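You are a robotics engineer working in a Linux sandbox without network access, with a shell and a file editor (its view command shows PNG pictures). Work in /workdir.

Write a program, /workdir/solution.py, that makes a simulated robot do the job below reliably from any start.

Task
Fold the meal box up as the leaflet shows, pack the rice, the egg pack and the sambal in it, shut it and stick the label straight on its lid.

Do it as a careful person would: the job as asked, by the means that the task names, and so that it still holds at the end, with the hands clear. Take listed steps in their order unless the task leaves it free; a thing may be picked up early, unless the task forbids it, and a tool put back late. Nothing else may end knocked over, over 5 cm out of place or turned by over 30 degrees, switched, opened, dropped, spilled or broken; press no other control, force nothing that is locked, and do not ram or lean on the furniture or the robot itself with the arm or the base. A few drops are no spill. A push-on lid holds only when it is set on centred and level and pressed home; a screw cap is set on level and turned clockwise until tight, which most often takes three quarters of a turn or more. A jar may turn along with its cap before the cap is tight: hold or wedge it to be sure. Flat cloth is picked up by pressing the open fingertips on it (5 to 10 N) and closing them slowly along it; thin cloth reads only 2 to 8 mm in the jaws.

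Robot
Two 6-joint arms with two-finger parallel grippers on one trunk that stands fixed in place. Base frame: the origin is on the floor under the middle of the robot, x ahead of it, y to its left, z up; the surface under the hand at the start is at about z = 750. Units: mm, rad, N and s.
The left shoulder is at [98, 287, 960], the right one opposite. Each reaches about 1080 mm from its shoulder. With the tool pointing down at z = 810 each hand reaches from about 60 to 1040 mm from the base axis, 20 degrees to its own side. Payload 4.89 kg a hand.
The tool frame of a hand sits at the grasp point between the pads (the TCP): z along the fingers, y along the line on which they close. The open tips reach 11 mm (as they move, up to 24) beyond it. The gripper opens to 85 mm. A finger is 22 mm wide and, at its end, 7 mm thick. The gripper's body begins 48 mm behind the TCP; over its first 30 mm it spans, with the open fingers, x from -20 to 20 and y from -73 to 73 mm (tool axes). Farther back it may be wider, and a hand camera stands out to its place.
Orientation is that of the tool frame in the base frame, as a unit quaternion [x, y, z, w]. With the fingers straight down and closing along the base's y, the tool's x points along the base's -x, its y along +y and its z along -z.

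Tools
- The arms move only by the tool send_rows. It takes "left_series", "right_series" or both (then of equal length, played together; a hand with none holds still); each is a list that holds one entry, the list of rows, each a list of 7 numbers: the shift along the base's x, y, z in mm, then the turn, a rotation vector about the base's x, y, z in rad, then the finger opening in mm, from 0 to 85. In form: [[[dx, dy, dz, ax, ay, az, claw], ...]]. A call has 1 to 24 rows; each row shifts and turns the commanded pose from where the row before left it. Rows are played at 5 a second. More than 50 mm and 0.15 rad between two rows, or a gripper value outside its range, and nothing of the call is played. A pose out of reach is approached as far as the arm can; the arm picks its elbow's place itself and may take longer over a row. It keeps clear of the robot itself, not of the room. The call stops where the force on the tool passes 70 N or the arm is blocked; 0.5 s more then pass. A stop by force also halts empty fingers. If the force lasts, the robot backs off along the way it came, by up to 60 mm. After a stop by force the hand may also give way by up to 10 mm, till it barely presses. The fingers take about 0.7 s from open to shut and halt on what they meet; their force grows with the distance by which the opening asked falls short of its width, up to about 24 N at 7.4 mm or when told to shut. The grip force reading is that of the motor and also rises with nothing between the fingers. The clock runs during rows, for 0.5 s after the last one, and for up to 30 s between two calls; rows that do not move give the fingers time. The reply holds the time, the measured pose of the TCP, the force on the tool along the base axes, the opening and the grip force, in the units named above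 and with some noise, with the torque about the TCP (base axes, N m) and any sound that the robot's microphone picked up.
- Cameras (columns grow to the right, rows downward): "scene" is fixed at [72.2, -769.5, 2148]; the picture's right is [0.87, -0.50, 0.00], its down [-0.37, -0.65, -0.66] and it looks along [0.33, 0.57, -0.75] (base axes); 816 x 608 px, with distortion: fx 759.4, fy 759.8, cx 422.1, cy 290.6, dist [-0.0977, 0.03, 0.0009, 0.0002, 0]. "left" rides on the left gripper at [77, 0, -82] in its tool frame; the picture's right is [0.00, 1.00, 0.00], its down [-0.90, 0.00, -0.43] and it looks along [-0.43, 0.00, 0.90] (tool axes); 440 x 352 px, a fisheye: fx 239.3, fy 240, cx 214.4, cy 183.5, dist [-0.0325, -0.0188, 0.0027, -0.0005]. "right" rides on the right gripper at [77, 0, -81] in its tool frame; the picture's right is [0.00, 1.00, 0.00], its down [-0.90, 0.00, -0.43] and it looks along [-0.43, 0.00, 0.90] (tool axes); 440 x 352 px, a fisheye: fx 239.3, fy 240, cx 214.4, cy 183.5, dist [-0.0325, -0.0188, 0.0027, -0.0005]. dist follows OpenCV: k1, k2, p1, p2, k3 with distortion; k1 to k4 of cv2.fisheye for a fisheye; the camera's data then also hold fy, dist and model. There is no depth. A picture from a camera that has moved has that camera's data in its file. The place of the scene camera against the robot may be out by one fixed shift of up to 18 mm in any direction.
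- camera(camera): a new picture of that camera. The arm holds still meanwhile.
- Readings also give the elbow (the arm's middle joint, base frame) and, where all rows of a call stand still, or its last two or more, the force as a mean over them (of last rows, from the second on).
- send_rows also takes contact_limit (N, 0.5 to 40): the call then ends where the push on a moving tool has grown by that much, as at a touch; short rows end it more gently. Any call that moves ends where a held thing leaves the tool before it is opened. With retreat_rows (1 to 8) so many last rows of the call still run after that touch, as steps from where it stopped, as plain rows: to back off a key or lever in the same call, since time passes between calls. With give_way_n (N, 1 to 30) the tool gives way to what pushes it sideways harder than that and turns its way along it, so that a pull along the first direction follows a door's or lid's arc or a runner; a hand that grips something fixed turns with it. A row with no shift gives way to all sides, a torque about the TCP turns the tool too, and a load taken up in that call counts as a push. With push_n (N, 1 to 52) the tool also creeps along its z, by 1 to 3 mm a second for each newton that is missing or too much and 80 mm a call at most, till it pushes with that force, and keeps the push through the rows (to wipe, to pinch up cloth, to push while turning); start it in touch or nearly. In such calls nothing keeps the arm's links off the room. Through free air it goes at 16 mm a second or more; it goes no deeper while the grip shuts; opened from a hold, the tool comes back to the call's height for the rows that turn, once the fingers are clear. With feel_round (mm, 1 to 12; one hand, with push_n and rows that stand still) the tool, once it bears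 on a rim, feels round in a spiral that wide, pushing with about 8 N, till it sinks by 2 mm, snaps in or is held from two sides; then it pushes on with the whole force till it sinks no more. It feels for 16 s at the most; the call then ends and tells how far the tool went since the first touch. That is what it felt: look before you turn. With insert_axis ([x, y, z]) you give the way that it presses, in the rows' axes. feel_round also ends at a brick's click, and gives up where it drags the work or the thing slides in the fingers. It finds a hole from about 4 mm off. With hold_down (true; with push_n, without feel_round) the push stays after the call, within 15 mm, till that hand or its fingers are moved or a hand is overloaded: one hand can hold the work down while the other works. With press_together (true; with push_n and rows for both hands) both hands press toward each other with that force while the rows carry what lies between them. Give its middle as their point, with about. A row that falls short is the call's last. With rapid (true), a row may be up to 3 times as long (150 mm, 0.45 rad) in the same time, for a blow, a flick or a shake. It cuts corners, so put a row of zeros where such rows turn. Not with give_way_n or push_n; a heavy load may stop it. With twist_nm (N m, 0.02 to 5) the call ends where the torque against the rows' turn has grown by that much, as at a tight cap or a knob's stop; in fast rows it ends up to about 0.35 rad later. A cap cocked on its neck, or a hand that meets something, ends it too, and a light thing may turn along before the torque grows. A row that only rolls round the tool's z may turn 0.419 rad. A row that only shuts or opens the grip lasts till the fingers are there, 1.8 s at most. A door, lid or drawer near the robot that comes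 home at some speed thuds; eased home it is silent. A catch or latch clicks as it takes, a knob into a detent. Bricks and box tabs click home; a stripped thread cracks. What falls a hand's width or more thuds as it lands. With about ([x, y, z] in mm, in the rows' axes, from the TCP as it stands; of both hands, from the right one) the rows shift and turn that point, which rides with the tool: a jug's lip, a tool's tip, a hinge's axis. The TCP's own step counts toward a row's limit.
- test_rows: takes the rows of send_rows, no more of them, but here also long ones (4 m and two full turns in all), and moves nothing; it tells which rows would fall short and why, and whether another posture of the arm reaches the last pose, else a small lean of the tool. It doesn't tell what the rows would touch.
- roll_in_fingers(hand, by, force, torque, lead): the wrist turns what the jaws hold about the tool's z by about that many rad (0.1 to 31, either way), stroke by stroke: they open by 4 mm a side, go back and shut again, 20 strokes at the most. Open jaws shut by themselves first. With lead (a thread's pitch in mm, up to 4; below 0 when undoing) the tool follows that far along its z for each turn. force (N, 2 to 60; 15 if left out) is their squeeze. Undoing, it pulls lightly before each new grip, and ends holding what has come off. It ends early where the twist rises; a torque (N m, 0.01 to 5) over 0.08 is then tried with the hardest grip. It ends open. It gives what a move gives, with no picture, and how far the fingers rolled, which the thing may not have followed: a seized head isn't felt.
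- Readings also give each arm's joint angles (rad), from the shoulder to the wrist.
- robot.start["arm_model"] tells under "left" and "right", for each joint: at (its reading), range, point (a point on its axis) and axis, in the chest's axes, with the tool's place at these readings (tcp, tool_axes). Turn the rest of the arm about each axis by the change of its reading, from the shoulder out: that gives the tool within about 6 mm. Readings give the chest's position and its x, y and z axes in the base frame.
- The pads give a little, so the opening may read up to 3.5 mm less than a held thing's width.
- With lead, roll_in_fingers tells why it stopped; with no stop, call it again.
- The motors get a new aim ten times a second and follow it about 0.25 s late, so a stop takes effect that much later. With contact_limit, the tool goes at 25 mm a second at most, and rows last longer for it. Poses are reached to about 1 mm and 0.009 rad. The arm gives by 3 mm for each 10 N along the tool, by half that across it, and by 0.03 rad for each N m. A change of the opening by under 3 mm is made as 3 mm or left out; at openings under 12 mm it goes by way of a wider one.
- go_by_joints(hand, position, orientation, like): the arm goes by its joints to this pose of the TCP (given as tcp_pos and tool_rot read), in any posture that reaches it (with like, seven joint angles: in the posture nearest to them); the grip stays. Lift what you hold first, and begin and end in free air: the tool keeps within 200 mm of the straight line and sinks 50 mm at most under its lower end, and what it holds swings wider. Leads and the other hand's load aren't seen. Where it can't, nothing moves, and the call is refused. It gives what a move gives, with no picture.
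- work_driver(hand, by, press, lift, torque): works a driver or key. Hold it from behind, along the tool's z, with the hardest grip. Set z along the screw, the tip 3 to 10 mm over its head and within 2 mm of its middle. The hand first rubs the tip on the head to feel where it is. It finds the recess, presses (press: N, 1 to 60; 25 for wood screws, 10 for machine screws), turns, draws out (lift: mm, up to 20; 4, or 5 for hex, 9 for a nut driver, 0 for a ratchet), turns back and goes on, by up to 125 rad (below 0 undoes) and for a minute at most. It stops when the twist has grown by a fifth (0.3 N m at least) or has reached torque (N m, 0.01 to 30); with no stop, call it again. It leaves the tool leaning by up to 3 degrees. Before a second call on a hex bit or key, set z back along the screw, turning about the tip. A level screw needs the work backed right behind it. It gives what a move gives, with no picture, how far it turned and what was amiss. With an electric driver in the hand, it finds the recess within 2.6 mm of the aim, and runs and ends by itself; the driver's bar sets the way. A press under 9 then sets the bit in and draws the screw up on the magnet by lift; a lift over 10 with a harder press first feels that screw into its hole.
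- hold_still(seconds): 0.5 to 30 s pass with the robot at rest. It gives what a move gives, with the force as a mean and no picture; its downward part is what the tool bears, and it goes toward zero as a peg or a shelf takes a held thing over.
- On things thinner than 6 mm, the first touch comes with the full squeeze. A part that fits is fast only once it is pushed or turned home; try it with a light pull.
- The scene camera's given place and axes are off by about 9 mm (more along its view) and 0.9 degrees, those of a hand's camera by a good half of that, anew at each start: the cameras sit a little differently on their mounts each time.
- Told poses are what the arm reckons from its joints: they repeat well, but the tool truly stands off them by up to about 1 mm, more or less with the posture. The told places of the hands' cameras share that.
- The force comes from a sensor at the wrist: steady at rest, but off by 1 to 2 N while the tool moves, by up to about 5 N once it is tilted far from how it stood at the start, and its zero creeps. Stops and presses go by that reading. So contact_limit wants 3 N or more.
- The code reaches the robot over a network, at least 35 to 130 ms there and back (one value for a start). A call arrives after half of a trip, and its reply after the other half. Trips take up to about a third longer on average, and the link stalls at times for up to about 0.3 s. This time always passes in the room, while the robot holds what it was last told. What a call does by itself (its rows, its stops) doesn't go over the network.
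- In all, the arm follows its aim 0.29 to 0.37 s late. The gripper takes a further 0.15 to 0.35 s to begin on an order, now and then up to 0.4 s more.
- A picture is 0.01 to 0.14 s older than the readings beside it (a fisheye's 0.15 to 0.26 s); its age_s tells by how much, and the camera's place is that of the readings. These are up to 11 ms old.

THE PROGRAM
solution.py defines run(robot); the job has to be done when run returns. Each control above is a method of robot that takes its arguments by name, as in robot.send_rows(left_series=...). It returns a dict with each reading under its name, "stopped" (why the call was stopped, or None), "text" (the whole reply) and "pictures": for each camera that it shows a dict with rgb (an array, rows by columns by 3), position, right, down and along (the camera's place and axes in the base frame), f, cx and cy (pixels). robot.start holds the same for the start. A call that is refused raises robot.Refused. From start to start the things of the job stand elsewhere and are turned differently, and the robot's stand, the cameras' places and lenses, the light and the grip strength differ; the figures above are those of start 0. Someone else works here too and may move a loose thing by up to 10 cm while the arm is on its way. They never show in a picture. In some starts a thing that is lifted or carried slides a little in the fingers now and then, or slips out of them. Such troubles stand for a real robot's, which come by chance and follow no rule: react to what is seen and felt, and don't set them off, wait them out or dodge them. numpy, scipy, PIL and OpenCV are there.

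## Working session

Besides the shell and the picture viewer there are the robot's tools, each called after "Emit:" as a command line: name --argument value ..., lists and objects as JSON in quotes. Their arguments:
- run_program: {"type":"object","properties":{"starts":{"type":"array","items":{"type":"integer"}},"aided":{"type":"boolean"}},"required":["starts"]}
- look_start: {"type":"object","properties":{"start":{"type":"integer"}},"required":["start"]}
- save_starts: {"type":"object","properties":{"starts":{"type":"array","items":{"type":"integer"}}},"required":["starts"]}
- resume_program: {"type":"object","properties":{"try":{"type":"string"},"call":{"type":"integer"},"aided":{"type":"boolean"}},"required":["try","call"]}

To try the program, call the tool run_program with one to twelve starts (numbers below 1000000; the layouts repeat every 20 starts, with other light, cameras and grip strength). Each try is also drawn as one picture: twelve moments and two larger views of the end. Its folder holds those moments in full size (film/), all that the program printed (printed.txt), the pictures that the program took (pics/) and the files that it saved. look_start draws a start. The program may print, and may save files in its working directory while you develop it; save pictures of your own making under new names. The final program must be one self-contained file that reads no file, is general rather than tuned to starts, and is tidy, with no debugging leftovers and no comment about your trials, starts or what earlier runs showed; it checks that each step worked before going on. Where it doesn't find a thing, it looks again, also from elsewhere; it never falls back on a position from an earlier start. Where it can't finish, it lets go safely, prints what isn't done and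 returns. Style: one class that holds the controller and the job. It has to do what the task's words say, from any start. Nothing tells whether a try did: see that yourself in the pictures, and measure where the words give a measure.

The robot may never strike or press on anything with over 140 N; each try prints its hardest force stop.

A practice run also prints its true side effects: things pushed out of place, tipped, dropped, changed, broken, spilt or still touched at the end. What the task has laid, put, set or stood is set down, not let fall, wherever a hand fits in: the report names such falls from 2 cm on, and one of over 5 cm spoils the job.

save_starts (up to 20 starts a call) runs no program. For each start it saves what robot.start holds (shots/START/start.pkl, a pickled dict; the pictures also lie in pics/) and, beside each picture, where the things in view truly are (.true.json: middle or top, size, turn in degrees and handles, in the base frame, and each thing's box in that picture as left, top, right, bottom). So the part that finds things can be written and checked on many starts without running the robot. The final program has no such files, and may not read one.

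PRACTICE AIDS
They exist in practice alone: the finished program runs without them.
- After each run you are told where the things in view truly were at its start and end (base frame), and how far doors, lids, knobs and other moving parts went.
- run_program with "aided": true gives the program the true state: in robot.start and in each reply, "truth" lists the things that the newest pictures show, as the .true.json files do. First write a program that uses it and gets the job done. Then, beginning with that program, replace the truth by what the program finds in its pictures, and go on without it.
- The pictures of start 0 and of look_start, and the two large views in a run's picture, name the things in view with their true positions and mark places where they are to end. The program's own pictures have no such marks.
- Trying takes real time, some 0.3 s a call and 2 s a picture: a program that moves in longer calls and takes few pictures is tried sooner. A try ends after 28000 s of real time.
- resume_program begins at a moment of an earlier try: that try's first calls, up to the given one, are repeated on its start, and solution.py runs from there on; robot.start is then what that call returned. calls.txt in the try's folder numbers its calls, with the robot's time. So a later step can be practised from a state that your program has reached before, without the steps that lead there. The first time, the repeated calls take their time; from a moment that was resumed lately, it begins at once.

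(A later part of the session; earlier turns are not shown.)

```bash
cd /workdir; sed -n 420,900p solution.py
```

```text
    return sorted(found, key=lambda p: -contrast(views, rims, p, 4))


def from_above(view, image, middle, reach, spacing):
    """A grid of points on a level plane, which of them show, and the values of an image there."""
    steps = np.arange(-reach, reach, spacing)
    grid = middle + np.stack(np.meshgrid(steps, steps, 0), -1)[:, :, 0]
    pixels = project(view, grid)
    seen = np.float32(sample(view['free'], pixels) > 0.5)
    return grid, seen, seen * np.float32(sample(view[image], pixels))


def red_words(view, middle, reach):
    """Places of the red patches on a level plane that have the size of the word on the sambal's lid."""
    grid, seen, value = from_above(view, 'not red', middle, reach, 1.0)
    red = cv2.morphologyEx(np.uint8(seen - value > 0.25), cv2.MORPH_CLOSE, np.ones((5, 5)))
    for patch in cv2.findContours(red, cv2.RETR_EXTERNAL, cv2.CHAIN_APPROX_SIMPLE)[0]:
        place, size, _ = cv2.minAreaRect(patch)
        if 24 < max(size) < 46 and 7 < min(size) < 18:
            yield grid[0, 0] + [*place, 0]


def spots(view, outside, darker, middle, reach, size, turns):
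    """Poses of the likeliest dark patches of this length and width on a level plane."""
    grid, seen, value = from_above(view, outside, middle, reach, 3.0)
    span = 3 * np.arange(-(size[0] // 5) - 5, size[0] // 5 + 6)
    scores = []
    for turn in turns:
        z = (span + 1j * span[:, None]) * np.exp(-1j * np.radians(turn))
        if size[0] > size[1]:
            out = np.maximum(abs(z.real) - size[0] / 2, abs(z.imag) - size[1] / 2)
        else:
            out = abs(z) - size[0] / 2
        means = []
        for area in (out < -1, (out > 2) & (out < 14)):
            total, share = (cv2.filter2D(image, -1, np.float32(area / area.sum()), borderType=cv2.BORDER_CONSTANT)
                            for image in (value, seen))
            means.append(np.where(share > 0.6, total / np.maximum(share, 0.6), np.nan))
        scores.append(np.nan_to_num(means[1] - means[0]))
    best = np.max(scores, 0)
    peaks = np.argwhere((best > darker) & (best == cv2.dilate(best, np.ones((15, 15)))))
    peaks = sorted(map(tuple, peaks), key=lambda k: -best[k])
    return [np.array([*grid[k], turns[np.argmax([score[k] for score in scores])]]) for k in peaks[:6]]


def recognise(views, name, middle, reach, turns=range(0, 180, 6), allowed=lambda pose: True):
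    """The pose of a food, or of the label's red band, level with middle and within reach of it; None if unseen."""
    for outside, darker, size, heights, corner, least in (look for key, look in LOOKS.items() if key.startswith(name)):
        edge_points, oblong = partial(silhouette, prism(*size, *heights, corner), ['block']), size[0] > size[1]
        level = middle + [0, 0, np.mean(heights)]
        for pose in spots(views[0], outside, darker, level, reach, size, turns if oblong else [0]):
            pose[2] = middle[2]
            pose, support, doubt = track(views, outside, edge_points, pose, [10, 10, 0, 8 * oblong], (8, 4, 3))
            if support > least and doubt < 7 and allowed(pose):
                return pose
    words = red_words(views[0], middle + [0, 0, FOOD_HEIGHT], reach) if name == 'sambal' else []
    return next(filter(allowed, (np.array([x, y, middle[2], 0]) for x, y, _ in words)), None)


class Job:
    """The controller and the job. A step that goes wrong raises RuntimeError and is done again."""

    def __init__(self, robot):
        self.robot, self.state = robot, robot.start
        self.troubles = (RuntimeError, robot.Refused)
        self.aim = {s: self.pose(s) for s in HAND}
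        self.grip = {s: self.opening(s) for s in HAND}
        self.mounts = {s: np.zeros(6) for s in HAND}
        self.tints = {s: [] for s in HAND}
        self.views, self.shape, self.packed, self.taken, self.laid, self.clicks = [], {}, {}, set(), set(), 0
        self.box = np.array([520.0, 20.0, TABLE, 0.0])
        self.board = self.feeder = self.feeder_foot = self.nearest_x = None

    # ---------------------------------------------------------------- moving
    @property
    def origin(self):
        return np.array([*self.box[:2], TABLE])

    @property
    def axes(self):
        return rot('z', self.box[3])

    def read(self, side, what):
        return np.array(self.state[f'{HAND[side]}_{what}'], float)

    def pose(self, side):
        return self.read(side, 'tcp_pos'), Rot.from_quat(self.read(side, 'tool_rot')).as_matrix()

    def opening(self, side):
        return float(np.clip(self.read(side, 'gripper_width'), 0, 85))

    def tip(self, side):
        """The measured place of the fingertips in the box's frame."""
        p, r = self.pose(side)
        return (p + r[:, 2] * tip_length(self.grip[side]) - self.origin) @ self.axes

    def at(self, point, orientation, opening=0.0, across=0.0):
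        """The target that puts the fingertips, or a point across from them, at a point of the box's frame."""
        r = self.axes @ orientation
        return self.origin + self.axes @ np.array(point, float) - r @ [0, across, tip_length(opening)], r, opening

    def shifted(self, target, shift):
        return (target[0] + self.axes @ np.array(shift, float), *target[1:])

    def by(self, side, shift, opening=None):
        return self.shifted((*self.aim[side], self.grip[side] if opening is None else opening), shift)

    def overlook(self, side):
        """The target beside the box from which a hand's camera sees all of it."""
        return self.at([-10, 240 * side, 230], tool(-90 * side, left=15 * side), 85)

    def heed(self, reply):
        """Keeps a reply's readings and counts the clicks heard; tells why the call was stopped, if it was."""
        self.state = reply
        self.clicks += reply['text'].count('click')
        return reply['stopped']

    def send(self, rows, **options):
        return self.heed(self.robot.send_rows(**{HAND[s] + '_series': [r] for s, r in rows.items()}, **options))

    def rows(self, side, way, step, turn):
        """The rows that take a hand through targets (each may name its own step), and the target after each row."""
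        (p0, r0), rows, targets = self.aim[side], [], []
        if Rot.from_matrix(way[0][1] @ r0.T).magnitude() > 2.3:
            way = [((p0 + way[0][0]) / 2, DOWN, way[0][2])] + way
        for p, r, opening, *pace in way:
            d, w = p - p0, Rot.from_matrix(r @ r0.T).as_rotvec()
            n = int(max(1, np.ceil(np.linalg.norm(d) / (pace[0] if pace else step)), np.ceil(np.linalg.norm(w) / turn)))
            rows += [[*map(float, d / n), *map(float, w / n), float(opening)]] * n
            targets += [(p0 + d * k / n, Rot.from_rotvec(w * k / n).as_matrix() @ r0, opening) for k in range(1, n + 1)]
            p0, r0 = p, r
        return rows, targets

    def move(self, ways, step=48.0, turn=0.145, rest=0, patience=20, **options):
        """Takes the hands through their lists of targets; tells whether a touch ended that early."""
        plans = {s: self.rows(s, way, step, turn) for s, way in ways.items()}
        count = max(len(rows) for rows, _ in plans.values()) + rest
        padded = {s: rows + [[0.0] * 6 + rows[-1][6:]] * (count - len(rows)) for s, (rows, _) in plans.items()}
        for first in range(0, count, 24):
            stopped = self.send({s: rows[first:first + 24] for s, rows in padded.items()}, **options)
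            row = stopped and re.search(r'row (\d+)', self.state['text'])
            done = first + (int(row[1]) if row else 24)
            remaining = {s: targets[min(done, len(targets)) - 1:] for s, (_, targets) in plans.items()}
            arrived = all([self.settle(s, targets[0], stopped) for s, targets in remaining.items()])
            if stopped and 'left the tool' in stopped and patience:
                return self.move(remaining, rest=rest, patience=patience - 1, **options)
            if stopped and 'as much as was asked' in stopped:
                return True
            if stopped or not arrived:
                raise RuntimeError(stopped or 'a pose is out of reach')
        return False

    def settle(self, side, target, stopped):
        """Keeps the record of a hand's commanded pose true; tells whether the hand is as near as its load allows."""
        shortfall, load = np.linalg.norm(target[0] - self.pose(side)[0]), np.linalg.norm(self.read(side, 'force'))
        arrived = shortfall < 25 + load / 3
        adrift = not arrived or (shortfall > 2.2 and load < 4)
        self.aim[side], self.grip[side] = self.pose(side) if stopped or adrift else target[:2], target[2]
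        return arrived

    def push(self, side, direction, force, rows=8, **options):
        """Lets a hand creep along a direction of the box's frame till it pushes with this force."""
        self.send({side: [[0.0] * 6 + [float(self.grip[side])]] * rows}, push_n=force,
                  insert_axis=[float(x) for x in self.axes @ direction], **options)
        self.aim[side] = self.pose(side)

    def lean_on(self, side, direction, force, zero=0.0):
        """Moves a hand on step by step till it presses with this force; no step is long enough to overshoot it."""
        way = self.axes @ direction
        stiffness = np.interp(abs(way @ self.aim[side][1][:, 2]), [0, 1], [6.7, 3.8])
        for _ in range(12):
            missing = force + (self.read(side, 'force') - zero) @ way
            if missing < 1 + force / 20:
                return
            self.move({side: [self.by(side, np.multiply(direction, missing / stiffness))]}, step=1.5, rest=2)

    def withdraw(self, side, shift, opening=None):
        self.move({side: [self.by(side, shift, opening)]}, rest=1)
        self.aim[side] = self.pose(side)

    def let_go(self, side):
        self.withdraw(side, [0, 0, 22], min(self.grip[side] + 4, 85) if self.grip[side] else 0)

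    def wait(self, seconds):
        if self.heed(self.robot.hold_still(seconds=seconds)):
            self.aim = {s: self.pose(s) for s in HAND}

    def stand_clear(self):
        """Draws each hand back along its fingers, up and sideways, from wherever a step has left it."""
        for side in sorted(HAND, key=lambda s: -self.tip(s)[2]):
            (p, r), (_, v, z) = self.pose(side), self.tip(side)
            opening = 50 if z > 180 else self.opening(side) + 14 * (1 < self.opening(side) < 20)
            back = self.shifted((p - 60 * r[:, 2], r, opening), [0, 0, 10])
            up = self.shifted(back, [0, 0, max(130 - z + 60 * r[2, 2], 0)])
            self.aim[side] = p, r
            for way in ([(p, r, opening), back], [up, self.shifted(up, [0, side * max(215 - v * side, 0), 0])]):
                try:
                    self.move({side: way}, step=20, rest=1)
                except self.troubles as trouble:
                    print(f'While drawing back: {trouble}')

    # ---------------------------------------------------------------- looking
    def look(self, *sides):
        """Takes pictures with these hands' cameras, or with both."""
        hands = {s: (*self.pose(s), self.opening(s)) for s in HAND}
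        self.views = []
        for side in sides or HAND:
            picture = self.robot.camera(camera=HAND[side])['pictures'][HAND[side]]
            if len(self.tints[side]) < 5:
                self.tints[side].append(table_tint(picture['rgb']))
            give = [0, 0, 0.09 * max(self.read(side, 'force')[2] - 3, 0)]
            picture = dict(picture, position=np.add(picture['position'], give))
            self.views.append(make_view(picture, side, hands, np.median(self.tints[side], 0), self.mounts[side]))
        return self.views

    def fit(self, views, guess, spread=(15, 15, 0, 5), reaches=(12, 6, 3, 3)):
        """The box's pose near a guess, and the share of its outline that shows there."""
        edge_points = partial(silhouette, fold(self.shape, 6), firm(self.shape))
        return track(views, 'table', edge_points, guess, spread, reaches)[:2]

    def locate(self, reach=120):
        """Finds the box in new pictures; returns how far it is from where it was taken to be, or None if unseen."""
        pose, support = self.fit(self.look(), self.box)
        if support < 0.5:
            for guess in search(self.views, fold(self.shape, 40), self.box, reach)[:2]:
                other = self.fit(self.views, guess)
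                if other[1] > max(support + 0.15, 0.45):
                    pose, support = other
        if support < 0.33:
            return None
        shift, self.box = np.linalg.norm((pose - self.box) * [1, 1, 0, 2]), pose
        return shift

    def lookouts(self, *sides):
        """Takes the hands to one high place after another."""
        for place in LOOKOUTS:
            self.move({s: [(np.multiply(place, [1, s, 1]), DOWN, 85)] for s in sides}, rest=1)
            yield place

    def hunt(self, side, name, height):
        """The pose of a thing at about this height over the table, on a hand's half of it."""
        middle = np.array([620, 280 * side, self.box[2] + height])
        for _ in self.lookouts(side):
            pose = recognise(self.look(side), name, middle, 330, allowed=self.outside_box)
            if pose is not None:
                return pose
        raise RuntimeError(f'the {name} is not to be seen')

    def seek(self, side, target, name, middle, earlier=(), **options):
        """Takes a hand to a target and finds a thing near middle; if it does not show, looks from beside as well."""
        self.move({side: [target]}, rest=1)
        pose = recognise([*self.look(side), *earlier], name, middle, 160, **options)
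        for shift in ((0, 45 * side, 25), (-45, 0, 25)):
            if pose is None:
                self.move({side: [self.shifted(target, shift)]}, rest=1)
                pose = recognise([*self.look(side), *earlier], name, middle, 160, **options)
                self.move({side: [target]})
        return pose

    def stand_off(self):
        """Takes both hands to their places beside the box, and finds it."""
        for _ in range(3):
            self.move({s: [self.overlook(s)] for s in HAND})
            shift = self.locate()
            if shift is not None and shift < 30:
                return
            if shift is None and all(self.locate(240) is None for _ in self.lookouts(*HAND)):
                break
        raise RuntimeError('the box is not to be seen')

    def gauge(self, panel):
        """Measures a crease's angle in the last pictures; where they leave it open, the expected angle stands."""
        def score(angle):
            rims = fold({**self.shape, panel: angle}, 40)
            return contrast(self.views, rims, self.box, 2) - 0.3 * abs(angle - self.shape.get(panel, 0))

        return max(np.arange(-25, 101, 2.5), key=score)

    def approach(self, hover):
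        """Takes the hands to their places over the box, and follows if it has been moved meanwhile."""
        self.move(hover())
        for _ in range(3):
            if (self.locate() or 0) < 8:
                return
            self.move({s: way[-1:] for s, way in hover().items()})
        raise RuntimeError('the box does not stay in its place')

    def hold(self, side, force):
        """Presses the box on the table, and makes sure that it is where the hand expected it."""
        self.push(side, [0, 0, -1], force, hold_down=True)
        if (self.locate() or 0) > 16:
            raise RuntimeError('the box has been moved')

    def survey(self):
        """Finds the blank and learns from it how the cameras sit on the hands; finds the board and the feeder."""
        self.look()
        for _ in self.lookouts(*HAND):
            self.box = search(self.look(), fold({}, 40), np.array([520, 20, TABLE, 0]), 240)[0]
            if self.calibrate():
                break
        else:
            raise RuntimeError('the blank is not to be seen')
        self.nearest_x = self.box[0] - 25
        rice, egg = (self.hunt(LEFT, name, BOARD) for name in ('rice', 'egg pack'))
        self.board = np.array([*(egg + 0.05 * (egg - rice))[:3], egg[3] + 90]), (138, 62)
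        label = self.label_pose(self.hunt(RIGHT, 'label', FEEDER))
        self.feeder, self.feeder_foot = ((np.append(placed([ahead, 0, 0], label), label[3]), (half, 60))
                                         for ahead, half in ((25, 71), (41, 55)))

    def calibrate(self):
        """Fits the cameras' mounts to their own pads and to the blank; tells whether all pictures agree."""
        views = []
        for side in HAND:
            self.move({-side: [self.at([0, -330 * side, 280], tool(60 * side), 85)]})
            for point, r in (([90, 20, 330], tool(-10 * side)), ([60, 70, 230], tool(-90 * side)),
                             ([30, 150, 130], tool(-75 * side, left=35 * side)), ([-20, 60, 130], tool(0, near=25))):
                self.move({side: [self.at(np.multiply(point, [1, side, 1]), r, 85)]}, rest=1)
                views += self.look(side)
            fit_pads(views[-4:])
        self.move({s: [self.overlook(s)] for s in HAND})
        self.box, _ = self.fit(views, self.box, [30, 30, 1, 10] + [0.4, 0.4, 0.8, 0.5, 0.5, 0.5] * 2, (16, 10, 5, 3, 3))
        supports = [self.fit([view], self.box, (8, 8, 0, 3), (3,))[1] for view in views]
        return min(supports) > 0.2

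    @staticmethod
    def label_pose(band):
        """The pose of the label's middle, turned toward its red band, which lies on the side away from the robot."""
        pose = np.array([*band[:3], band[3] % 180 - 90])
        return np.append(placed([-BAND, 0, 0], pose), pose[3])

    # ---------------------------------------------------------------- making room
    def wing_trouble(self, side):
        """How far a hand lacks room or reach at its wing of the flat lid."""
        room = min(gap(outline(hand, side=side), self.box[None], block)[0]
                   for hand, block in ((WING_FINGER, self.board), (WING_HAND, self.feeder)))
        way = np.linalg.norm(placed([290, 125 * side, 0], self.box)[:2] - np.multiply(SHOULDER, [1, side]))
        return 3 * max(8 - room, 0) + max(way - 800, 0) / 5

    def turn_blank(self):
        """Pushes the left side flap toward the robot, which swings the lid away from the feeder."""
        start, r = np.array([76, 205, 0]), tool(-90)
        self.approach(lambda: {LEFT: [self.at(start + [0, 0, 110], r)]})
        self.move({LEFT: [self.at(start + [0, 0, 3], r)]}, rest=1)
        self.push(LEFT, [0, 0, -1], 3, rows=6)
        self.move({LEFT: [self.by(LEFT, [-75, 0, 0])]}, step=6, rest=1, push_n=3)
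        self.aim[LEFT] = self.pose(LEFT)
        self.move({LEFT: [self.by(LEFT, [8, 0, 3]), self.by(LEFT, [10, 0, 80])]})
        self.stand_off()

    def best_place(self, stage, food):
        """The way to a place for the box where the given stage, and if possible the later ones, can be done."""
        grid = np.meshgrid(self.nearest_x + np.arange(0, 171, 10),
                           np.arange(-160, 221, 10), self.box[2], np.arange(-30, 31, 5))
        poses = np.vstack([self.box, np.stack(grid, -1).reshape(-1, 4)])
        x, y, _, turn = poses.T
        cost = (np.maximum(520 - x, 0) / 15) ** 2 + (np.maximum(x - 620, 0) / 30) ** 2
        cost += (np.maximum(abs(y) - 50, 0) / 40) ** 2 + (turn / 7) ** 2
        cost += np.abs(poses - self.box) @ [0.005, 0.005, 0, 0.02] + 7 * (np.arange(len(poses)) > 0)
        blocks = {LEFT: self.board, RIGHT: self.feeder}

        def crowding(points, block):
            return (np.maximum(24 - gap(points, poses, block), 0) / 3) ** 2

        for name in list(STAGES)[list(STAGES).index(stage):]:
            side, hand, holder, tight = STAGES[name]
            cramp = (np.maximum(195 - np.min([arm_span(side, *pose, poses) for pose in tight], 0), 0) / 5) ** 2
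            cost += (1 if name == stage else 0.03) * (cramp + crowding(outline(hand, side=side), blocks[side])
                                                      + crowding(outline(holder, side=-side), blocks[-side]))

        def from_food(poses):
            return np.full(len(poses), np.inf) if food is None else beyond(complex(*food[:2]), poses, (HALF_U, HALF_V))

        cost += (np.maximum(120 - from_food(poses), 0) / 6) ** 2
        flat = [s for s in HAND if self.shape.get(HAND[s] + ' outer', 0) < 80]
        lying = np.vstack([outline(BODY)] + [outline(FLAT_SIDE, side=s) for s in flat])
        cost += crowding(lying, self.board) + crowding(lying, self.feeder_foot)
        for i in np.argsort(cost):
            if i == 0:
                return []
            for detour in (0, 30, 60, 90):
                half = (self.box + poses[i]) / 2
                half[0] = max(half[0] - detour, self.nearest_x)
                way = np.vstack([np.linspace(self.box, half, 7), np.linspace(half, poses[i], 7)])
                gaps = [gap(lying, way, block) for block in (self.board, self.feeder_foot)] + [from_food(way) - 35]
                if all(g.min() >= min(g[0], 15) - 2 for g in gaps):
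                    return [half, poses[i]]

    def make_room(self, stage, food=None):
        """Slides the box by its upright tuck flap to where the hands have room for a stage of the work."""
        r = tool(90, near=-4)
        for _ in range(2):
            places = self.best_place(stage, food)
            if not places:
                return
            ahead = np.interp(self.gauge('back'), [70, 84, 90, 100], [137, 80, 78, 40])
            self.approach(lambda: {RIGHT: [self.at([70, -190, 290], r, 85), self.at([ahead + 5, 0, 290], r, 85)],
                                   LEFT: [self.overlook(LEFT)]})
            self.move({RIGHT: [self.at([ahead, 0, 228], r, 85)]})
            self.move({RIGHT: [self.at([79, 0, 215], r)]}, rest=4)
            self.check_tuck(RIGHT)
            way = []
            for place in places:
                self.box = place
                way.append(self.at([79, 0, 215], r))
            self.move({RIGHT: way, LEFT: [self.overlook(LEFT)]}, step=15, turn=0.06, rest=1)
            self.leave_tuck(RIGHT)
            self.stand_off()
            if np.linalg.norm((self.box - places[-1]) * [1, 1, 0, 2]) < 14:
                return

    def leave_tuck(self, side):
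        self.move({side: [self.by(side, [0, 0, 2], 60)]}, rest=1)
        self.move({side: [self.by(side, [3, 0, 65]), self.by(side, [-10, 195 * side, 65])]})

    # ---------------------------------------------------------------- folding
    def catch_edge(self, side, inward, force):
        """Lands the shut fingers beside a flat flap and presses them against its cut edge."""
        zero = self.read(side, 'force')
        if self.move({side: [self.by(side, [0, 0, -7.5])]}, step=0.7, contact_limit=3):
            self.push(side, [0, 0, -1], 4, rows=5)
        else:
            self.move({side: [self.by(side, [0, 0, 3])]})
        self.lean_on(side, inward, force, zero)

    def lift_edge(self, side, edge, outward, r, opening, force, arc):
        """Presses the outer finger's pad on a flat flap's cut edge and lifts it along an arc; returns that way."""
        start = self.at(edge + 9 * outward + [0, 0, 6.3] + 3.3 * r[:, 2], r, opening,
                        across=np.sign(outward @ r[:, 1]) * (opening / 2 + 3.4))
        self.move({side: [self.shifted(start, [0, 0, 55]), start]}, rest=1)
        self.catch_edge(side, -outward, force)
        way = [self.by(side, shift) for shift in arc]
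        self.move({side: way}, step=15, rest=5)
        return way

    def hold_base(self, side, hover, r):
        """One hand presses the base on the table while the other one waits over its start."""
        lean = tool(-90 * side, left=30 * side)
        self.approach(lambda: {side: [self.at([-22, 70 * side, 110], lean, 30)], -side: [self.at(hover, r)]})
        self.move({side: [self.at([-22, 0, 10], lean, 30)]})
        self.hold(side, 32)

    def hold_flat_side(self, side):
        """Presses a side flap on the table, which leaves the base free."""
        r = tool(-90 * side, left=3 * side)
        self.approach(lambda: {side: [self.at([-25, 225 * side, 110], r, 80)]})
        self.move({side: [self.at([0, 228 * side, 8], r, 80)]})
        self.hold(side, 28)

    def release(self, holder):
        """Takes the holding hand off the box, and raises both hands."""
        self.let_go(holder)
        self.move({s: [self.by(s, [0, 20 * s, 80])] for s in HAND})

    def behind_lid(self, side, angle, radius=176, sideways=120, lead=0.0):
        """The target that touches the lid's outside when the back wall stands at this angle."""
        lean = np.interp(angle, [30, 70], [10, 0])
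        height = radius * sin(angle) - np.interp(angle, [30, 90], [28, 22]) * sin(max(angle, 90))
        x, z = beside(angle, radius, height, lean)
        return self.at([HALF_U + x - lead, sideways * side, z],
                       tool(-90 * side, left=side * np.interp(sideways, [114, 120], [0, 12]), near=-lean))

    def before_front(self, side, angle, lead=0.0):
        """The target that touches the front wall's outside when it stands at this angle."""
        lean = np.interp(angle, [50, 120], [22, 5])
        x, z = beside(angle, WALL, WALL * sin(angle) - 16 * sin(max(angle, 90)), lean)
        return self.at([-HALF_U - x + lead, -50 * side, z], tool(-90 * side, near=lean))

    def lift_back(self):
        """Lifts the lid by a wing's cut edge: a little, to give the pad a firm seat under the edge, and then far."""
        def arc(angles, shortening):
            points = [chain([WALL, 98 - np.interp(a, *shortening)], [a, min(0.7 * a, 13)]) for a in angles]
            return [[x - WALL - 98, 0, z] for x, z in points]

        for _ in range(3):
            if min(map(self.wing_trouble, HAND)) > 16:
                self.turn_blank()
        side = min((RIGHT, LEFT), key=self.wing_trouble)
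        edge, normal = np.array([231.5, 120 * side, 0]), np.array([0.944, 0.33 * side, 0])
        lift = partial(self.lift_edge, side, edge, normal, tool(-70.7 * side, near=-11), 44)
        self.hold_base(-side, edge + 13 * normal + [0, 0, 110], tool(-70.7 * side))
        lift(11, arc((1, 2.5, 5, 8, 12, 16, 20, 24, 28), ([0], [0])))
```

```bash
cd /workdir; sed -n 900,1440p solution.py
```

```text
        lift(11, arc((1, 2.5, 5, 8, 12, 16, 20, 24, 28), ([0], [0])))
        way = lift(6, arc((2.5, 5, 8, 12, 16, 21, 27, 34, 42, 50, 58, 66, 72, 78), ([0, 40, 78], [0, 4, 16])))
        self.shape['back'] = 28
        self.move({side: way[-2:6:-1] + [self.shifted(way[7], [35, 0, 0])]}, step=30)
        self.release(-side)

    def fold_back(self):
        """Bends the back wall far past upright, so that it springs back to about upright."""
        side = min((RIGHT, LEFT), key=self.wing_trouble)
        back = partial(self.behind_lid, side)
        self.hold_flat_side(-side)
        first = back(22, 176, 114, -6)
        self.move({side: [self.shifted(first, [0, 80 * side, 140]), self.shifted(first, [20, 10 * side, 90]), first]})
        path = [(a, 176, 114, 3) for a in (28, 36, 45, 55, 65, 75, 85, 95, 105, 115)]
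        path += [(122, 160, 80), (128, 125, 30), (134, 103, -15), (143, 103, -15), (151, 103, -15), (157, 103, -15)]
        self.shape.update({'back': 85, 'left back ear': -20, 'right back ear': -20})
        self.move({side: [back(*p) for p in path]}, step=25)
        self.wait(4)
        self.move({side: [back(*p) for p in path[::-1][3:11]]}, step=35)
        self.withdraw(side, [15, 70 * side, 0])
        self.release(-side)

    def lift_front(self):
        """Lifts the front wall by its cut edge, so that a finger gets under it afterwards."""
        self.make_room('right ears')
        r = tool(90)
        self.hold_base(LEFT, [-147, -120, 110], r)
        arc = [[75 * (1 - cos(a)), 0, WALL * sin(a)] for a in range(3, 52, 3)]
        for _ in range(2):
            self.lift_edge(RIGHT, np.array([-133.2, -30, 0]), np.array([-1, 0, 0]), tool(90, near=14), 30, 14, arc)
            if self.read(RIGHT, 'force') @ self.axes[:, 0] < -3:
                break
        self.shape['front'] = 20
        self.withdraw(RIGHT, [-34, 0, -12])
        self.move({RIGHT: [self.at([-147, -120, 90], r)]})
        self.release(LEFT)

    def fold_front(self):
        """Bends the front wall far past upright, so that it springs back to about upright."""
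        front = partial(self.before_front, RIGHT)
        self.hold_flat_side(LEFT)
        first = front(19, -10)
        self.move({RIGHT: [self.shifted(first, [10, -170, 130]), self.shifted(first, [0, 0, 70]), first]})
        path = [(19, 3), (26, 3), (33, 3), (41, 2), (50, 1)]
        path += [(a, 0) for a in (60, 70, 80, 90, 100, 110, 120, 131, 141, 150, 158)]
        self.shape.update({'front': 85, 'left front ear': -11, 'right front ear': -11})
        self.move({RIGHT: [front(*p) for p in path]}, step=15)
        self.wait(4)
        self.move({RIGHT: [front(a) for a in (130, 115, 100, 85, 72)]}, step=20)
        self.move({RIGHT: [self.at([-120, 0, 110], tool(90)), self.at([-100, -200, 130], tool(90))]})
        self.release(LEFT)

    def fold_ears(self, side):
        """Bends the two ears of one side far inward, so that they stay about square to their walls."""
        def ear(end, angle, short=0.0):
            if end > 0:
                r = rot('z', 4 * side) @ tool(0, left=side * np.interp(angle, [0, 110], [47, 55]))
            else:
                r = tool(0, left=side * np.interp(angle, [0, 70], [28, 34]),
                         near=np.interp(angle, [0, 90, 150], [19, 8, -6]))
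            along = np.array([-end * sin(angle), side * cos(angle), 0])
            out = np.array([end * cos(angle), side * sin(angle), 0])
            radius, height = np.interp(angle, [0, 90], [44, 37]), np.interp(angle, [60, 130], [14, 19])
            off = CARD / 2 + finger_reach(-out, r) + short
            on_wall = np.array([0, side * 95, height]) + radius * along + off * out
            return self.at([end * HALF_U, 0, 0] + rot('y', 4 * end) @ on_wall, r)

        def clear(point, left, near=0.0):
            return self.at(np.multiply(point, [1, side, 1]), tool(0, left=left * side, near=near))

        self.make_room(HAND[side] + ' ears')
        self.hold_flat_side(-side)
        for name, end, hover, low in ((' back ear', 1, ([108, 185, 110], 25), ([106, 172, 32], 36)),
                                      (' front ear', -1, ([-112, 142, 90], 26, 16), ([-106, 140, 45], 28, 19))):
            if self.shape[HAND[side] + name] >= 50:
                continue
            self.approach(lambda: {side: [clear(*hover)]})
            if self.move({side: [clear(*low), ear(end, 0, 27 + 5 * end)]}, contact_limit=15):
                raise RuntimeError('the hand meets something beside the box')
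            self.shape[HAND[side] + name] = 86
            self.move({side: [ear(end, a) for a in (0, 15, 30, 45, 60, 75, 90, 105, 120, 134, 146, 154)]}, step=14)
            self.wait(3)
            last = ear(end, 70)
            self.move({side: [ear(end, a) for a in (130, 110, 90)]
                       + [last, self.shifted(last, [-5 * end, 18 * side, 25]), clear([-25, 150, 100], 26, 5)]}, step=30)
        self.shape.update(front=78, back=78)
        self.release(-side)

    def stand_walls(self):
        """Pushes the front and back walls upright, so that the ears lie low enough for a side to roll over them."""
        front, back = partial(self.before_front, LEFT), partial(self.behind_lid, LEFT)
        self.hold_flat_side(RIGHT)
        first = front(70, -8)
        self.move({LEFT: [self.shifted(first, [-15, 170, 70]), self.shifted(first, [-5, 0, 50]), first]})
        self.move({LEFT: [front(a) for a in (78, 85, 91)]}, rest=4)
        last, first = front(72), back(70, lead=-10)
        self.move({LEFT: [front(82), last, self.shifted(last, [0, 0, 50]),
                          self.shifted(last, [0, 250, 90]), self.shifted(first, [0, 90, 10]), first]})
        self.move({LEFT: [back(a) for a in (76, 82, 87, 92)]}, rest=4)
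        self.move({LEFT: [back(a) for a in (87, 81, 74)] + [self.shifted(back(74), [0, 90, 0])]})
        self.shape.update(front=86, back=86)
        self.release(RIGHT)

    def roll_side(self, side):
        """Folds a side flap's end over, raises it over the ears and presses its tabs into the base."""
        def fingertip(s, z, lean, opening, finger):
            r = tool(0, left=lean * side, near=np.interp(lean, [10, 35], [4, 0]))
            return self.at(np.array([0, side * s, z]) + 3.3 * r[:, 2], r,
                           opening, across=finger * side * (opening / 2 + 3.5))

        def pusher(slope, lead=0.0):
            s, z = np.add(chain([WALL, 6.9], [0, slope / 5]), beside(slope, 69.3, 69.3 * sin(slope) - 22, 22))
            return self.at([0, side * (HALF_V + s - lead), max(z, 5)], tool(0, left=22 * side))

        def roller(slope, lean, opening):
            return fingertip(175 + 51 * cos(slope) + 7 * sin(slope),
                             7 + 51 * sin(slope) - 7 * cos(slope), lean, opening, -1)

        def lifter(angle, radius, off, lean, opening=50):
            return fingertip(HALF_V + radius * cos(angle) + off * sin(angle),
                             CARD / 2 + radius * sin(angle) - off * cos(angle), lean, opening, 1)

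        def astride(z, opening):
            return self.at([0, side * (99.7 - max(opening, 9.5) / 2), z], tool(0, near=15), opening)

        def slide_under():
            """Tells whether the finger gets under the flap's end; a low end meets it with its cut edge instead."""
            self.move({side: [pusher(20, -12)]})
            self.move({side: [pusher(a) for a in (20, 28, 38, 50)]}, step=14)
            return np.linalg.norm(self.read(side, 'force')) < 13

        outer, top, inner = (f'{HAND[side]} {part}' for part in ('outer', 'top', 'inner'))
        self.make_room(HAND[side] + ' side')
        start, r = np.array([0, side * 261.5, 3]), tool(45 * side, left=-8 * side, near=5)
        self.approach(lambda: {-side: [self.at([-25, -150 * side, 150], r), self.at([-15, -40 * side, 120], r)],
                               side: [self.at(start + [0, 0, 127], tool())]})
        self.move({-side: [self.at([-3, -28 * side, 6], r)]})
        self.hold(-side, 28)
        if self.shape.get(outer, 0) < 25:
            if self.shape.get(inner, 0) < 8 or self.gauge(inner) < 8:
                self.move({side: [self.at(start, tool())]}, rest=1)
                self.catch_edge(side, [0, -side, 0], 15)
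                self.move({side: [self.by(side, [0, -side * 77 * (1 - cos(a)), 75 * sin(a)])
                                  for a in (2, *range(5, 58, 4))]})
                self.withdraw(side, [0, 42 * side, -10])
                self.look(side)
                self.shape.update({outer: 0, top: 0, inner: 20})
                self.check({inner: 8})
            if not slide_under():
                self.move({side: [pusher(57), pusher(64)]}, step=14)
                self.withdraw(side, [0, 48 * side, -5])
                slide_under()
            self.move({side: [roller(*p) for p in ((62, 22, 24), (72, 22, 24), (85, 25, 24),
                                                   (100, 29, 30), (115, 35, 38), (130, 40, 46))]
                       + [lifter(0, 86, -3.5, 40), lifter(0, 82, -1.9, 40), lifter(0, 78.5, -1.9, 40)]}, step=14)
            self.clicks = 0
            way = [lifter(*p) for p in ((3, 78, -1, 40), (7, 77.5, 0.5, 42), (12, 76.5, 2.5, 45),
                                        (20, 74, 4.6, 48), (32, 71, 4.6, 50))]
        else:
            way = [lifter(30, 115, 4.6, 50, 80), lifter(32, 70, 4.6, 50, 80)]
        self.shape.update({outer: 50, top: 25, inner: 78})
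        way += [lifter(angle, radius, 4.6, lean)
                for angle, radius, lean in ((45, 68, 48), (60, 65, 42), (74, 62, 32), (86, 58, 18), (88, 52, 8))]
        self.move({side: way + [astride(45, 48)]}, step=14)
        self.let_go(-side)
        self.move({-side: [self.by(-side, [-10, -20 * side, 90]), self.by(-side, [-30, -150 * side, 140])]})
        way = [astride(*p) for p in ((39, 42), (33, 36), (29, 31), (26, 26), (23, 21),
                                     (21, 16), (19, 12), (17, 8), (14, 8), (11, 8))]
        for _ in range(3):
            if self.clicks < 2:
                self.press_tabs(side, way)
                way = way[-3:-8:-1] + way[-6:]
        if not self.clicks:
            raise RuntimeError('the tabs do not click home')
        self.shape.update({f'{HAND[side]} {part}': 90 for part in LOCKED}, front=88.5, back=90)
        self.withdraw(side, [0, 0, 22], 50)
        self.move({side: [self.by(side, [-10, 0, 80])]})

    def press_tabs(self, side, way):
        """Squeezes a rolled side wall together and presses it down, ever harder till its two tabs click."""
        self.move({side: way}, rest=2)
        self.lean_on(side, [0, 0, -1], 55)
        for force in (60, 64):
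            if self.clicks < 2:
                self.lean_on(side, [0, 0, -1], force)
        self.wait(1)

    # ---------------------------------------------------------------- packing
    def outside_box(self, pose, margin=12.0):
        return beyond(complex(*pose[:2]), self.box, (HALF_U, HALF_V)) > margin

    def look_into_box(self, name):
        """Tells whether a food shows in the box, and keeps its place there."""
        def apart(pose):
            others = [placed(place, self.box) for other, place in self.packed.items() if other != name]
            return not self.outside_box(pose, 0) and all(np.hypot(*(pose[:2] - other[:2])) > 38 for other in others)

        self.move({LEFT: [self.at([-25, 0, 230], tool(), 85)]})
        self.locate()
        pose = recognise(self.views[:1], name, self.box[:3] + [0, 0, CARD], 130, allowed=apart)
        if pose is not None:
            self.packed[name] = (pose[:3] - self.origin) @ self.axes
        return pose is not None

    def pack(self, name):
        """Takes a food from wherever it lies and sets it down in its place in the box."""
        width, near, u, side = FOOD[name]

        def holding(foot, axes, opening, back=0.0):
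            r = axes @ tool(near=near)
            return foot + axes @ [0, 0, 7] - r[:, 2] * (tip_length(width) + back), r, opening

        def grasp(pose, height=0.0, opening=width + 18):
            turn = pose[3] if side else self.board[0][3]
            return holding(pose[:3] + [0, 0, height + TABLE - self.box[2]], rot('z', (turn + 100) % 180 - 100), opening)

        def inside(opening, shift=(0, 0, 0), back=0.0):
            foot = self.origin + self.axes @ np.add([u, v, CARD + 1 + width / 2 * sin(tilt)], shift)
            return holding(foot, self.axes @ rot('x', tilt * side), opening, back)

        if name in self.taken and self.look_into_box(name):
            return
        if name in self.laid and not self.attempt(name, partial(self.hunt, LEFT, name, BOARD)):
            print(f'The {name} was set down in the box and shows nowhere else.')
            return
        food = self.hunt(LEFT, name, BOARD)
        self.make_room('packing', food)
        self.move({LEFT: [grasp(food, 190, 85)]})
        for height in (70, 30):
            food[2] = self.box[2] + BOARD * (beyond(complex(*food[:2]), *self.board) < 0)
            before, food = food, self.seek(LEFT, grasp(food, height), name, food[:3], allowed=self.outside_box)
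            if food is None or np.linalg.norm((food - before)[:2]) > height / 3:
                raise RuntimeError(f'the {name} has been moved')
        touched = self.move({LEFT: [grasp(food, 20), grasp(food)]}, rest=1, contact_limit=4)
        short = touched * (self.pose(LEFT)[0][2] - grasp(food)[0][2] + 1)
        if short > 6:
            self.draw_aside(name, food)
            raise RuntimeError(f'a finger meets something beside the {name}')
        self.move({LEFT: [grasp(food, short, 0)]}, rest=1)
        self.taken.add(name)
        tilt = 22 * abs(side)
        v = side * (31 + width / 2 * cos(tilt)) if side else -6
        try:
            self.check_grip(name)
            beside_box = [inside(0, [-25 - u, 230 - v, z]) for z in (45, 100)]
            self.move({LEFT: [self.by(LEFT, [0, 0, 40])] + beside_box}, step=30)
            self.check_grip(name)
            self.locate()
            self.move({LEFT: [inside(0, [-25 - u, 90 - v, 100]), inside(0, [-10, -12 * side, 100])]}, step=30)
            self.check_grip(name)
            for attempt, shift in enumerate(((0, 0), (-4 if side else -1.5, 4), (0, -8))):
                if attempt:
                    self.move({LEFT: [self.by(LEFT, [0, 0, 10])]})
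                u, v = u + shift[0], v + shift[1]
                above = inside(0, [-3 * abs(side), -10 * side, 15 if side else 27])
                self.move({LEFT: [above, (*inside(0), 4)]}, rest=1, contact_limit=6)
                if self.pose(LEFT)[0][2] < inside(0)[0][2] + 8:
                    break
            if self.tip(LEFT)[2] > 50:
                raise RuntimeError(f'the {name} does not go into the box')
        except self.troubles:
            self.put_back(grasp(food, opening=0), width)
            raise
        self.laid.add(name)
        self.withdraw(LEFT, [0, 0, 0], width + 6)
        self.move({LEFT: [(*inside(width + 6, back=30), 10), inside(width + 6, [-20, 0, 95], 30),
                          self.at([-40, 0, 190], tool(), 85)]})
        if not self.look_into_box(name):
            raise RuntimeError(f'the {name} does not show in the box')

    def draw_aside(self, name, food):
        """Slides a food away from its neighbour, or toward the board's middle, with the fingertips on its top."""
        others = [recognise(self.views, other, food[:3], 90) for other in FOOD if other != name]
        away = min((food - other for other in others if other is not None),
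                   key=lambda d: np.hypot(*d[:2]), default=self.board[0] - food)
        r = self.aim[LEFT][1]
        shift = 20 * np.sign(away[:3] @ r[:, 1]) * r[:, 1]
        over = food[:3] + [0, 0, TABLE - self.box[2] + FOOD_HEIGHT + 8] - r[:, 2] * tip_length(0)
        self.move({LEFT: [self.by(LEFT, [0, 0, 25])]})
        self.move({LEFT: [(over + [0, 0, 15], r, 0), (over, r, 0)]}, rest=2)
        self.push(LEFT, [0, 0, -1], 5)
        self.move({LEFT: [self.by(LEFT, shift @ self.axes)]}, step=2, rest=1)
        self.withdraw(LEFT, [0, 0, 30])

    def check_grip(self, name):
        if abs(self.opening(LEFT) + 1 - FOOD[name][0]) > 5:
            raise RuntimeError(f'the {name} is not held well')

    def put_back(self, grasp, width):
        """Sets down what the left hand may still hold where it was taken from."""
        if self.opening(LEFT) > 15:
            if np.linalg.norm(self.pose(LEFT)[0] - grasp[0]) > 20:
                self.move({LEFT: [self.by(LEFT, [0, 0, max(120 - self.tip(LEFT)[2], 0)]),
                                  self.shifted(grasp, [0, 0, 110])]})
                self.move({LEFT: [grasp]}, contact_limit=5)
            self.move({LEFT: [self.by(LEFT, [0, 0, 0], min(max(self.opening(LEFT), width) + 15, 85))]}, rest=1)

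    # ---------------------------------------------------------------- shutting
    def take_tuck(self, side):
        """Pinches the upright tuck flap and holds the box down by it."""
        r = tool(-90 * side, near=-2)
        self.approach(lambda: {side: [self.at([50, 190 * side, 290], r, 85), self.at([68, 0, 290], r, 85)]})
        self.move({side: [self.at([65, 0, 232], r, 85)]})
        self.move({side: [self.by(side, [0, 0, 0], 0)]}, rest=1)
        self.hold(side, 8)
        self.check_tuck(side)

    def check_tuck(self, side):
        if self.opening(side) < 1.2:
            raise RuntimeError('the tuck flap is not between the fingers')

    def hold_right_wall(self):
        r = tool(90, left=-18)
        self.approach(lambda: {RIGHT: [self.at([0, -150, 130], r, 40)]})
        self.move({RIGHT: [self.at([0, -103, 82], r, 40)]})
        self.hold(RIGHT, 20)

    def fold_wing(self, side):
        """Bends one of the lid's wings far inward while the other hand holds the lid."""
        r = rot('z', 4 * side) @ tool(0, left=side * 60)

        def wing(angle, short=0.0):
            along = np.array([-sin(angle), side * cos(angle), 0])
            out = np.array([cos(angle), side * sin(angle), 0])
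            radius = np.interp(angle, [0, 90], [48, 42])
            off = CARD / 2 + finger_reach(-out, r) + short
            return self.at([63, side * 86.9, 135] + radius * along + off * out, r)

        self.take_tuck(-side)
        first = wing(0, 15)
        self.move({side: [self.shifted(first, [-60, 110 * side, 50]), self.shifted(first, [0, 60 * side, 20]), first]})
        self.shape[HAND[side] + ' wing'] = 86
        self.move({side: [wing(a) for a in (0, 15, 30, 45, 60, 75, 90, 105, 120, 134, 144, 150)]}, step=14)
        self.wait(3)
        away = self.shifted(wing(70), [-20, 70 * side, 20])
        self.move({side: [wing(a) for a in (130, 110, 90, 70)] + [away]}, step=30)
        self.leave_tuck(-side)

    def fold_tuck(self):
        """Turns the pinched tuck flap about its crease."""
        def turned(angle, back=0.0, opening=0):
            turn = self.axes @ rot('y', -angle) @ self.axes.T
            return crease + self.axes @ [angle / 8, 0, 0] + turn @ (p - crease - back * r[:, 2]), turn @ r, opening

        self.hold_right_wall()
        self.take_tuck(LEFT)
        p, r = self.pose(LEFT)
        crease = self.origin + self.axes @ [self.tip(LEFT)[0], 0, 190]
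        self.shape['tuck'] = 46
        self.move({LEFT: [turned(a) for a in range(8, 81, 8)]})
        self.wait(3)
        self.check_tuck(LEFT)
        self.move({LEFT: [turned(a) for a in (72, 64, 56, 48)]})
        self.move({LEFT: [turned(48, 0, 40)]}, rest=1)
        self.move({LEFT: [turned(48, 55, 40), self.at([0, 190, 280], tool(-90), 85)]})
        self.let_go(RIGHT)

    def shut_lid(self):
        """Pulls the tuck flap down, brings the lid over with the flap bent in, and presses it home."""
        def contacts(lid, tuck, along_lid, along_tuck):
            """Where the fingertips touch the outsides of the lid and of the tuck flap, in the side view."""
            crease = np.array([HALF_U - 117.5 * sin(lid), 74.3 + 117.5 * cos(lid)])
            a = lid + tuck
            return (crease + along_lid * np.array([sin(lid), -cos(lid)]) + 4.6 * np.array([cos(lid), sin(lid)]),
                    crease + along_tuck * np.array([-sin(a), cos(a)]) + 4.6 * np.array([cos(a), sin(a)]))

        def jaws(point, near, opening, finger):
            r = tool(-90, near=near)
            return self.at(np.array([point[0], 15, point[1]]) + 3.3 * r[:, 2],
                           r, opening, across=finger * (opening / 2 + 3.3))

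        def astride(lid, tuck):
            back, front = contacts(lid, tuck, 30 + (lid > 4) * lid / 7, 45 - (lid > 4) * lid / 20)
            d = back - front
            return jaws(back, np.degrees(np.arctan2(d[1], d[0])), np.hypot(*d) - 6.6, 1)

        self.hold_right_wall()
        over = self.shifted(jaws(contacts(0, 44, 0, 50)[1], 0, 50, -1), [0, 0, 25])
        self.approach(lambda: {LEFT: [self.at([30, 190, 280], tool(-90), 50), self.shifted(over, [0, 0, 20])]})
        self.shape.update(lid=55, tuck=65)
        pull = [jaws(contacts(lid, tuck, 0, 49)[1], 0, 50, -1) for lid, tuck in ((0, 46), (4, 58), (7, 70), (7, 82))]
        bend = [jaws(contacts(lid, tuck, 0, 47)[1], -5, 48, -1) for lid, tuck in ((6, 93), (4, 104))]
        swing = [astride(lid, 116) for lid in range(10, 65, 6)]
        close = [jaws(contacts(lid, 0, along, 0)[0], near, 42, 1)
                 for lid, along, near in ((67, 30, 20), (71, 24, 12), (77, 24, 5), (84, 25, 0), (90, 26, 0))]
        for way in ([over] + pull, bend + [astride(4, 116)], swing, close):
            self.move({LEFT: way}, step=14)
        for force in (10, 22):
            self.push(LEFT, [0, 0, -1], force, rows=10)
            if self.tip(LEFT)[2] < LID_TOP - 1:
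                self.shape.update({'lid': 91, 'tuck': 90, 'left wing': 90, 'right wing': 90})
                break
        self.withdraw(LEFT, [0, 0, 60])
        self.let_go(RIGHT)

    # ---------------------------------------------------------------- labelling
    def see_label(self, target, label, earlier=()):
        band = self.seek(RIGHT, target, 'label', placed([BAND, 0, 0], label), earlier)
        if band is None:
            raise RuntimeError('the label has been moved')
        return self.label_pose(band)

    def peel_label(self):
        """Scoops up the label's free third, which bends 15 mm before its middle, and peels from the right corner."""
        def over(point, r, opening=85):
            return placed(point, label) + [0, 0, TABLE - self.box[2]], rot('z', label[3]) @ r, opening

        def pinch(shift=(0, 0, 0), opening=0, roll=0.0):
            r = rot('x', -roll) @ tool(90, near=28)
            corner = np.add([-15.3, 40 - 75 * cos(roll), 75 * sin(roll)], shift)
            return over(corner - r[:, 2] * (PINCH - opening / 7 + tip_length(0)), r, opening)

        label, views = self.label_pose(self.hunt(RIGHT, 'label', FEEDER)), []
        for point, r in (([10, 0, 110], tool()), ([0, -20, 70], tool(70, near=10))):
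            label = self.see_label(over(point, r), label, views)
            views = self.views + views
        if np.linalg.norm(self.see_label(pinch((-20, 0, 35), 36), label) - label) > 9:
            raise RuntimeError('the label has been moved')
        self.move({RIGHT: [pinch((-20, 0, -16), 36), (*pinch((-2.5, 0, -16), 36), 7), (*pinch(opening=36), 5)]}, rest=1)
        self.move({RIGHT: [pinch(opening=16)]})
        self.move({RIGHT: [pinch()]}, rest=2)
        self.taken.add('label')
        for most in (6, 10):
            self.move({RIGHT: [pinch(roll=a) for a in np.linspace(0, most, 9)]}, rest=1)
            if not self.move({RIGHT: [pinch((4, 0, 25))]}, step=3, contact_limit=7):
                self.move({RIGHT: [pinch((20, 0, 105))]}, step=20)
                return
        self.move({RIGHT: [pinch(), pinch(opening=20)]}, rest=2)
        raise RuntimeError('the label does not come off the feeder')

    def band_on_lid(self, name, height):
        """How far the label's red band shows from its place on the lid (ahead, left, turn); None if unseen."""
        place = placed([BAND, LABEL_V, height], self.box)
        band = recognise(self.views[:1], name, place, 75, self.box[3] + np.arange(66, 115, 6))
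        return None if band is None else np.append(((band[:3] - place) @ self.axes)[:2], band[3] - self.box[3] - 90)

    def label_shows(self):
        """Tells whether the label lies on the lid, and prints how well."""
        self.move({LEFT: [self.by(LEFT, [0, 0, 40]), self.at([20, LABEL_V, 190], tool(), 85)]}, rest=1)
        self.locate()
        off = self.band_on_lid('label', LID_TOP)
        if off is not None:
            print(f'The label lies {np.hypot(*off[:2]):.0f} mm and {abs(off[2]):.1f} degrees from its place.')
        return off is not None

    def stick_label(self):
        """Sets the label's far edge on the lid, lays it down from there and presses it on."""
        def pinch(slope, opening=0, shift=(0, 0, 0)):
            r, turn = tool(90, near=90 - LAY), rot('z', 2 - error[2])
            corner = np.add([46 - 61.3 * cos(slope), -35, 61.3 * sin(slope)], shift) - PINCH * r[:, 2]
            band = [BAND - 1 - error[0], LABEL_V + 1 - error[1], LID_TOP]
            p, r, _ = self.at(band + turn @ (corner - [BAND, 0, 0]), turn @ r)
            return p, r, opening

        if 'label' in self.taken and self.label_shows():
            return
        self.peel_label()
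        r, error = tool(-90, left=15), np.zeros(3)
        self.move({RIGHT: [pinch(LAY, shift=(0, -60, 60))]})
        self.approach(lambda: {RIGHT: [pinch(LAY, shift=(0, 0, 25))], LEFT: [self.at([50, 20, 190], r, 85)]})
        hanging = self.band_on_lid('hanging label', LID_TOP + 18)
        if hanging is not None:
            error = np.clip((hanging - HANGING) * [1, 0.5, 1], [-10, -5, -6], [10, 5, 6])
        self.move({RIGHT: [pinch(LAY, shift=(0, 0, 25))]}, rest=1)
        self.move({RIGHT: [pinch(a) for a in (LAY, 30, 25, 20, 15, 10, 5, 1)]}, step=4, rest=1)
        self.move({LEFT: [self.at([15, LABEL_V, LID_TOP + 30], r, 24), self.at([15, LABEL_V, LID_TOP + 3], r, 24)]})
        self.push(LEFT, [0, 0, -1], 8, hold_down=True)
        self.move({RIGHT: [pinch(1, 8)]}, rest=2)
        self.move({RIGHT: [pinch(1, 8, (-25, 0, 10))]}, step=3)
        self.move({RIGHT: [self.by(RIGHT, [-12, 0, 25]), self.overlook(RIGHT)]})
        self.withdraw(LEFT, [0, 0, 15])
        for u in (30, 0, -30):
            for opening in (0, 60):
                down = [self.at([u, LABEL_V, LID_TOP + z], tool(), opening) for z in (12, 2)]
                self.move({LEFT: [self.by(LEFT, [0, 0, 8])] + down})
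                self.push(LEFT, [0, 0, -1], 8, rows=6)
        if not self.label_shows():
            raise RuntimeError('the label does not show on the lid')

    # ---------------------------------------------------------------- the job
    def check(self, least):
        """Fails unless each of these creases has been bent at least that far, and the last pictures show it so."""
        angles = {panel: min(self.gauge(panel), self.shape.get(panel, 0)) for panel in least}
        short = {panel: angle for panel, angle in angles.items() if angle < least[panel]}
        self.shape.update(short)
        if short:
            raise RuntimeError(', '.join(f'the {panel} stands at {a:.0f} degrees' for panel, a in short.items()))

    def attempt(self, name, *actions):
        """Tells whether the actions ran to their end."""
        try:
            for action in actions:
                action()
        except self.troubles as trouble:
            print(f'Trouble ({name}): {trouble}')
            return False
        return True

    def ensure(self, name, step, least):
        """Does a step till it has worked, six times at the most; tells whether it has."""
        for _ in range(6):
            finished = self.attempt(name, step)
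            if not finished:
                self.stand_clear()
            if self.attempt(name, self.stand_off, partial(self.check, least)) and (finished or least):
                return True
        return False

    def steps(self):
        """Name, action, and the least angles of the creases afterwards."""
        yield 'find the things', self.survey, {}
        yield 'lift the back wall', self.lift_back, {'back': 18}
        yield 'fold the back wall', self.fold_back, {'back': 72}
        yield 'lift the front wall', self.lift_front, {'front': 8}
        yield 'fold the front wall', self.fold_front, {'front': 70}
        for side in (RIGHT, LEFT):
            ears = {f'{HAND[side]} {end} ear': 50 for end in ('back', 'front')}
            yield f'fold the {HAND[side]} ears', partial(self.fold_ears, side), ears
        yield 'stand the walls upright', self.stand_walls, {'front': 79, 'back': 80}
        for side in HAND:
            yield f'lock the {HAND[side]} wall', partial(self.roll_side, side), {HAND[side] + ' outer': 80}
        for name in FOOD:
            yield f'pack the {name}', partial(self.pack, name), {}
        for side in HAND:
            yield f'fold the {HAND[side]} wing', partial(self.fold_wing, side), {HAND[side] + ' wing': 55}
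        yield 'fold the tuck flap', self.fold_tuck, {}
        yield 'shut the lid', self.shut_lid, {'lid': 80}
        yield 'stick the label on', self.stick_label, {}

    def work(self):
        steps = list(self.steps())
        while steps and self.ensure(*steps[0]):
            steps.pop(0)
        if steps:
            print('Not done: ' + '; '.join(step[0] for step in steps) + '.')
        else:
            print('The box is packed, shut and labelled.')


def run(robot):
    Job(robot).work()
```

```bash
cd /workdir; cp solution.py final_084.py; md5sum solution.py
```

```text
2cf1c45eb9959f1d84e2a69b64e0d534  solution.py
```

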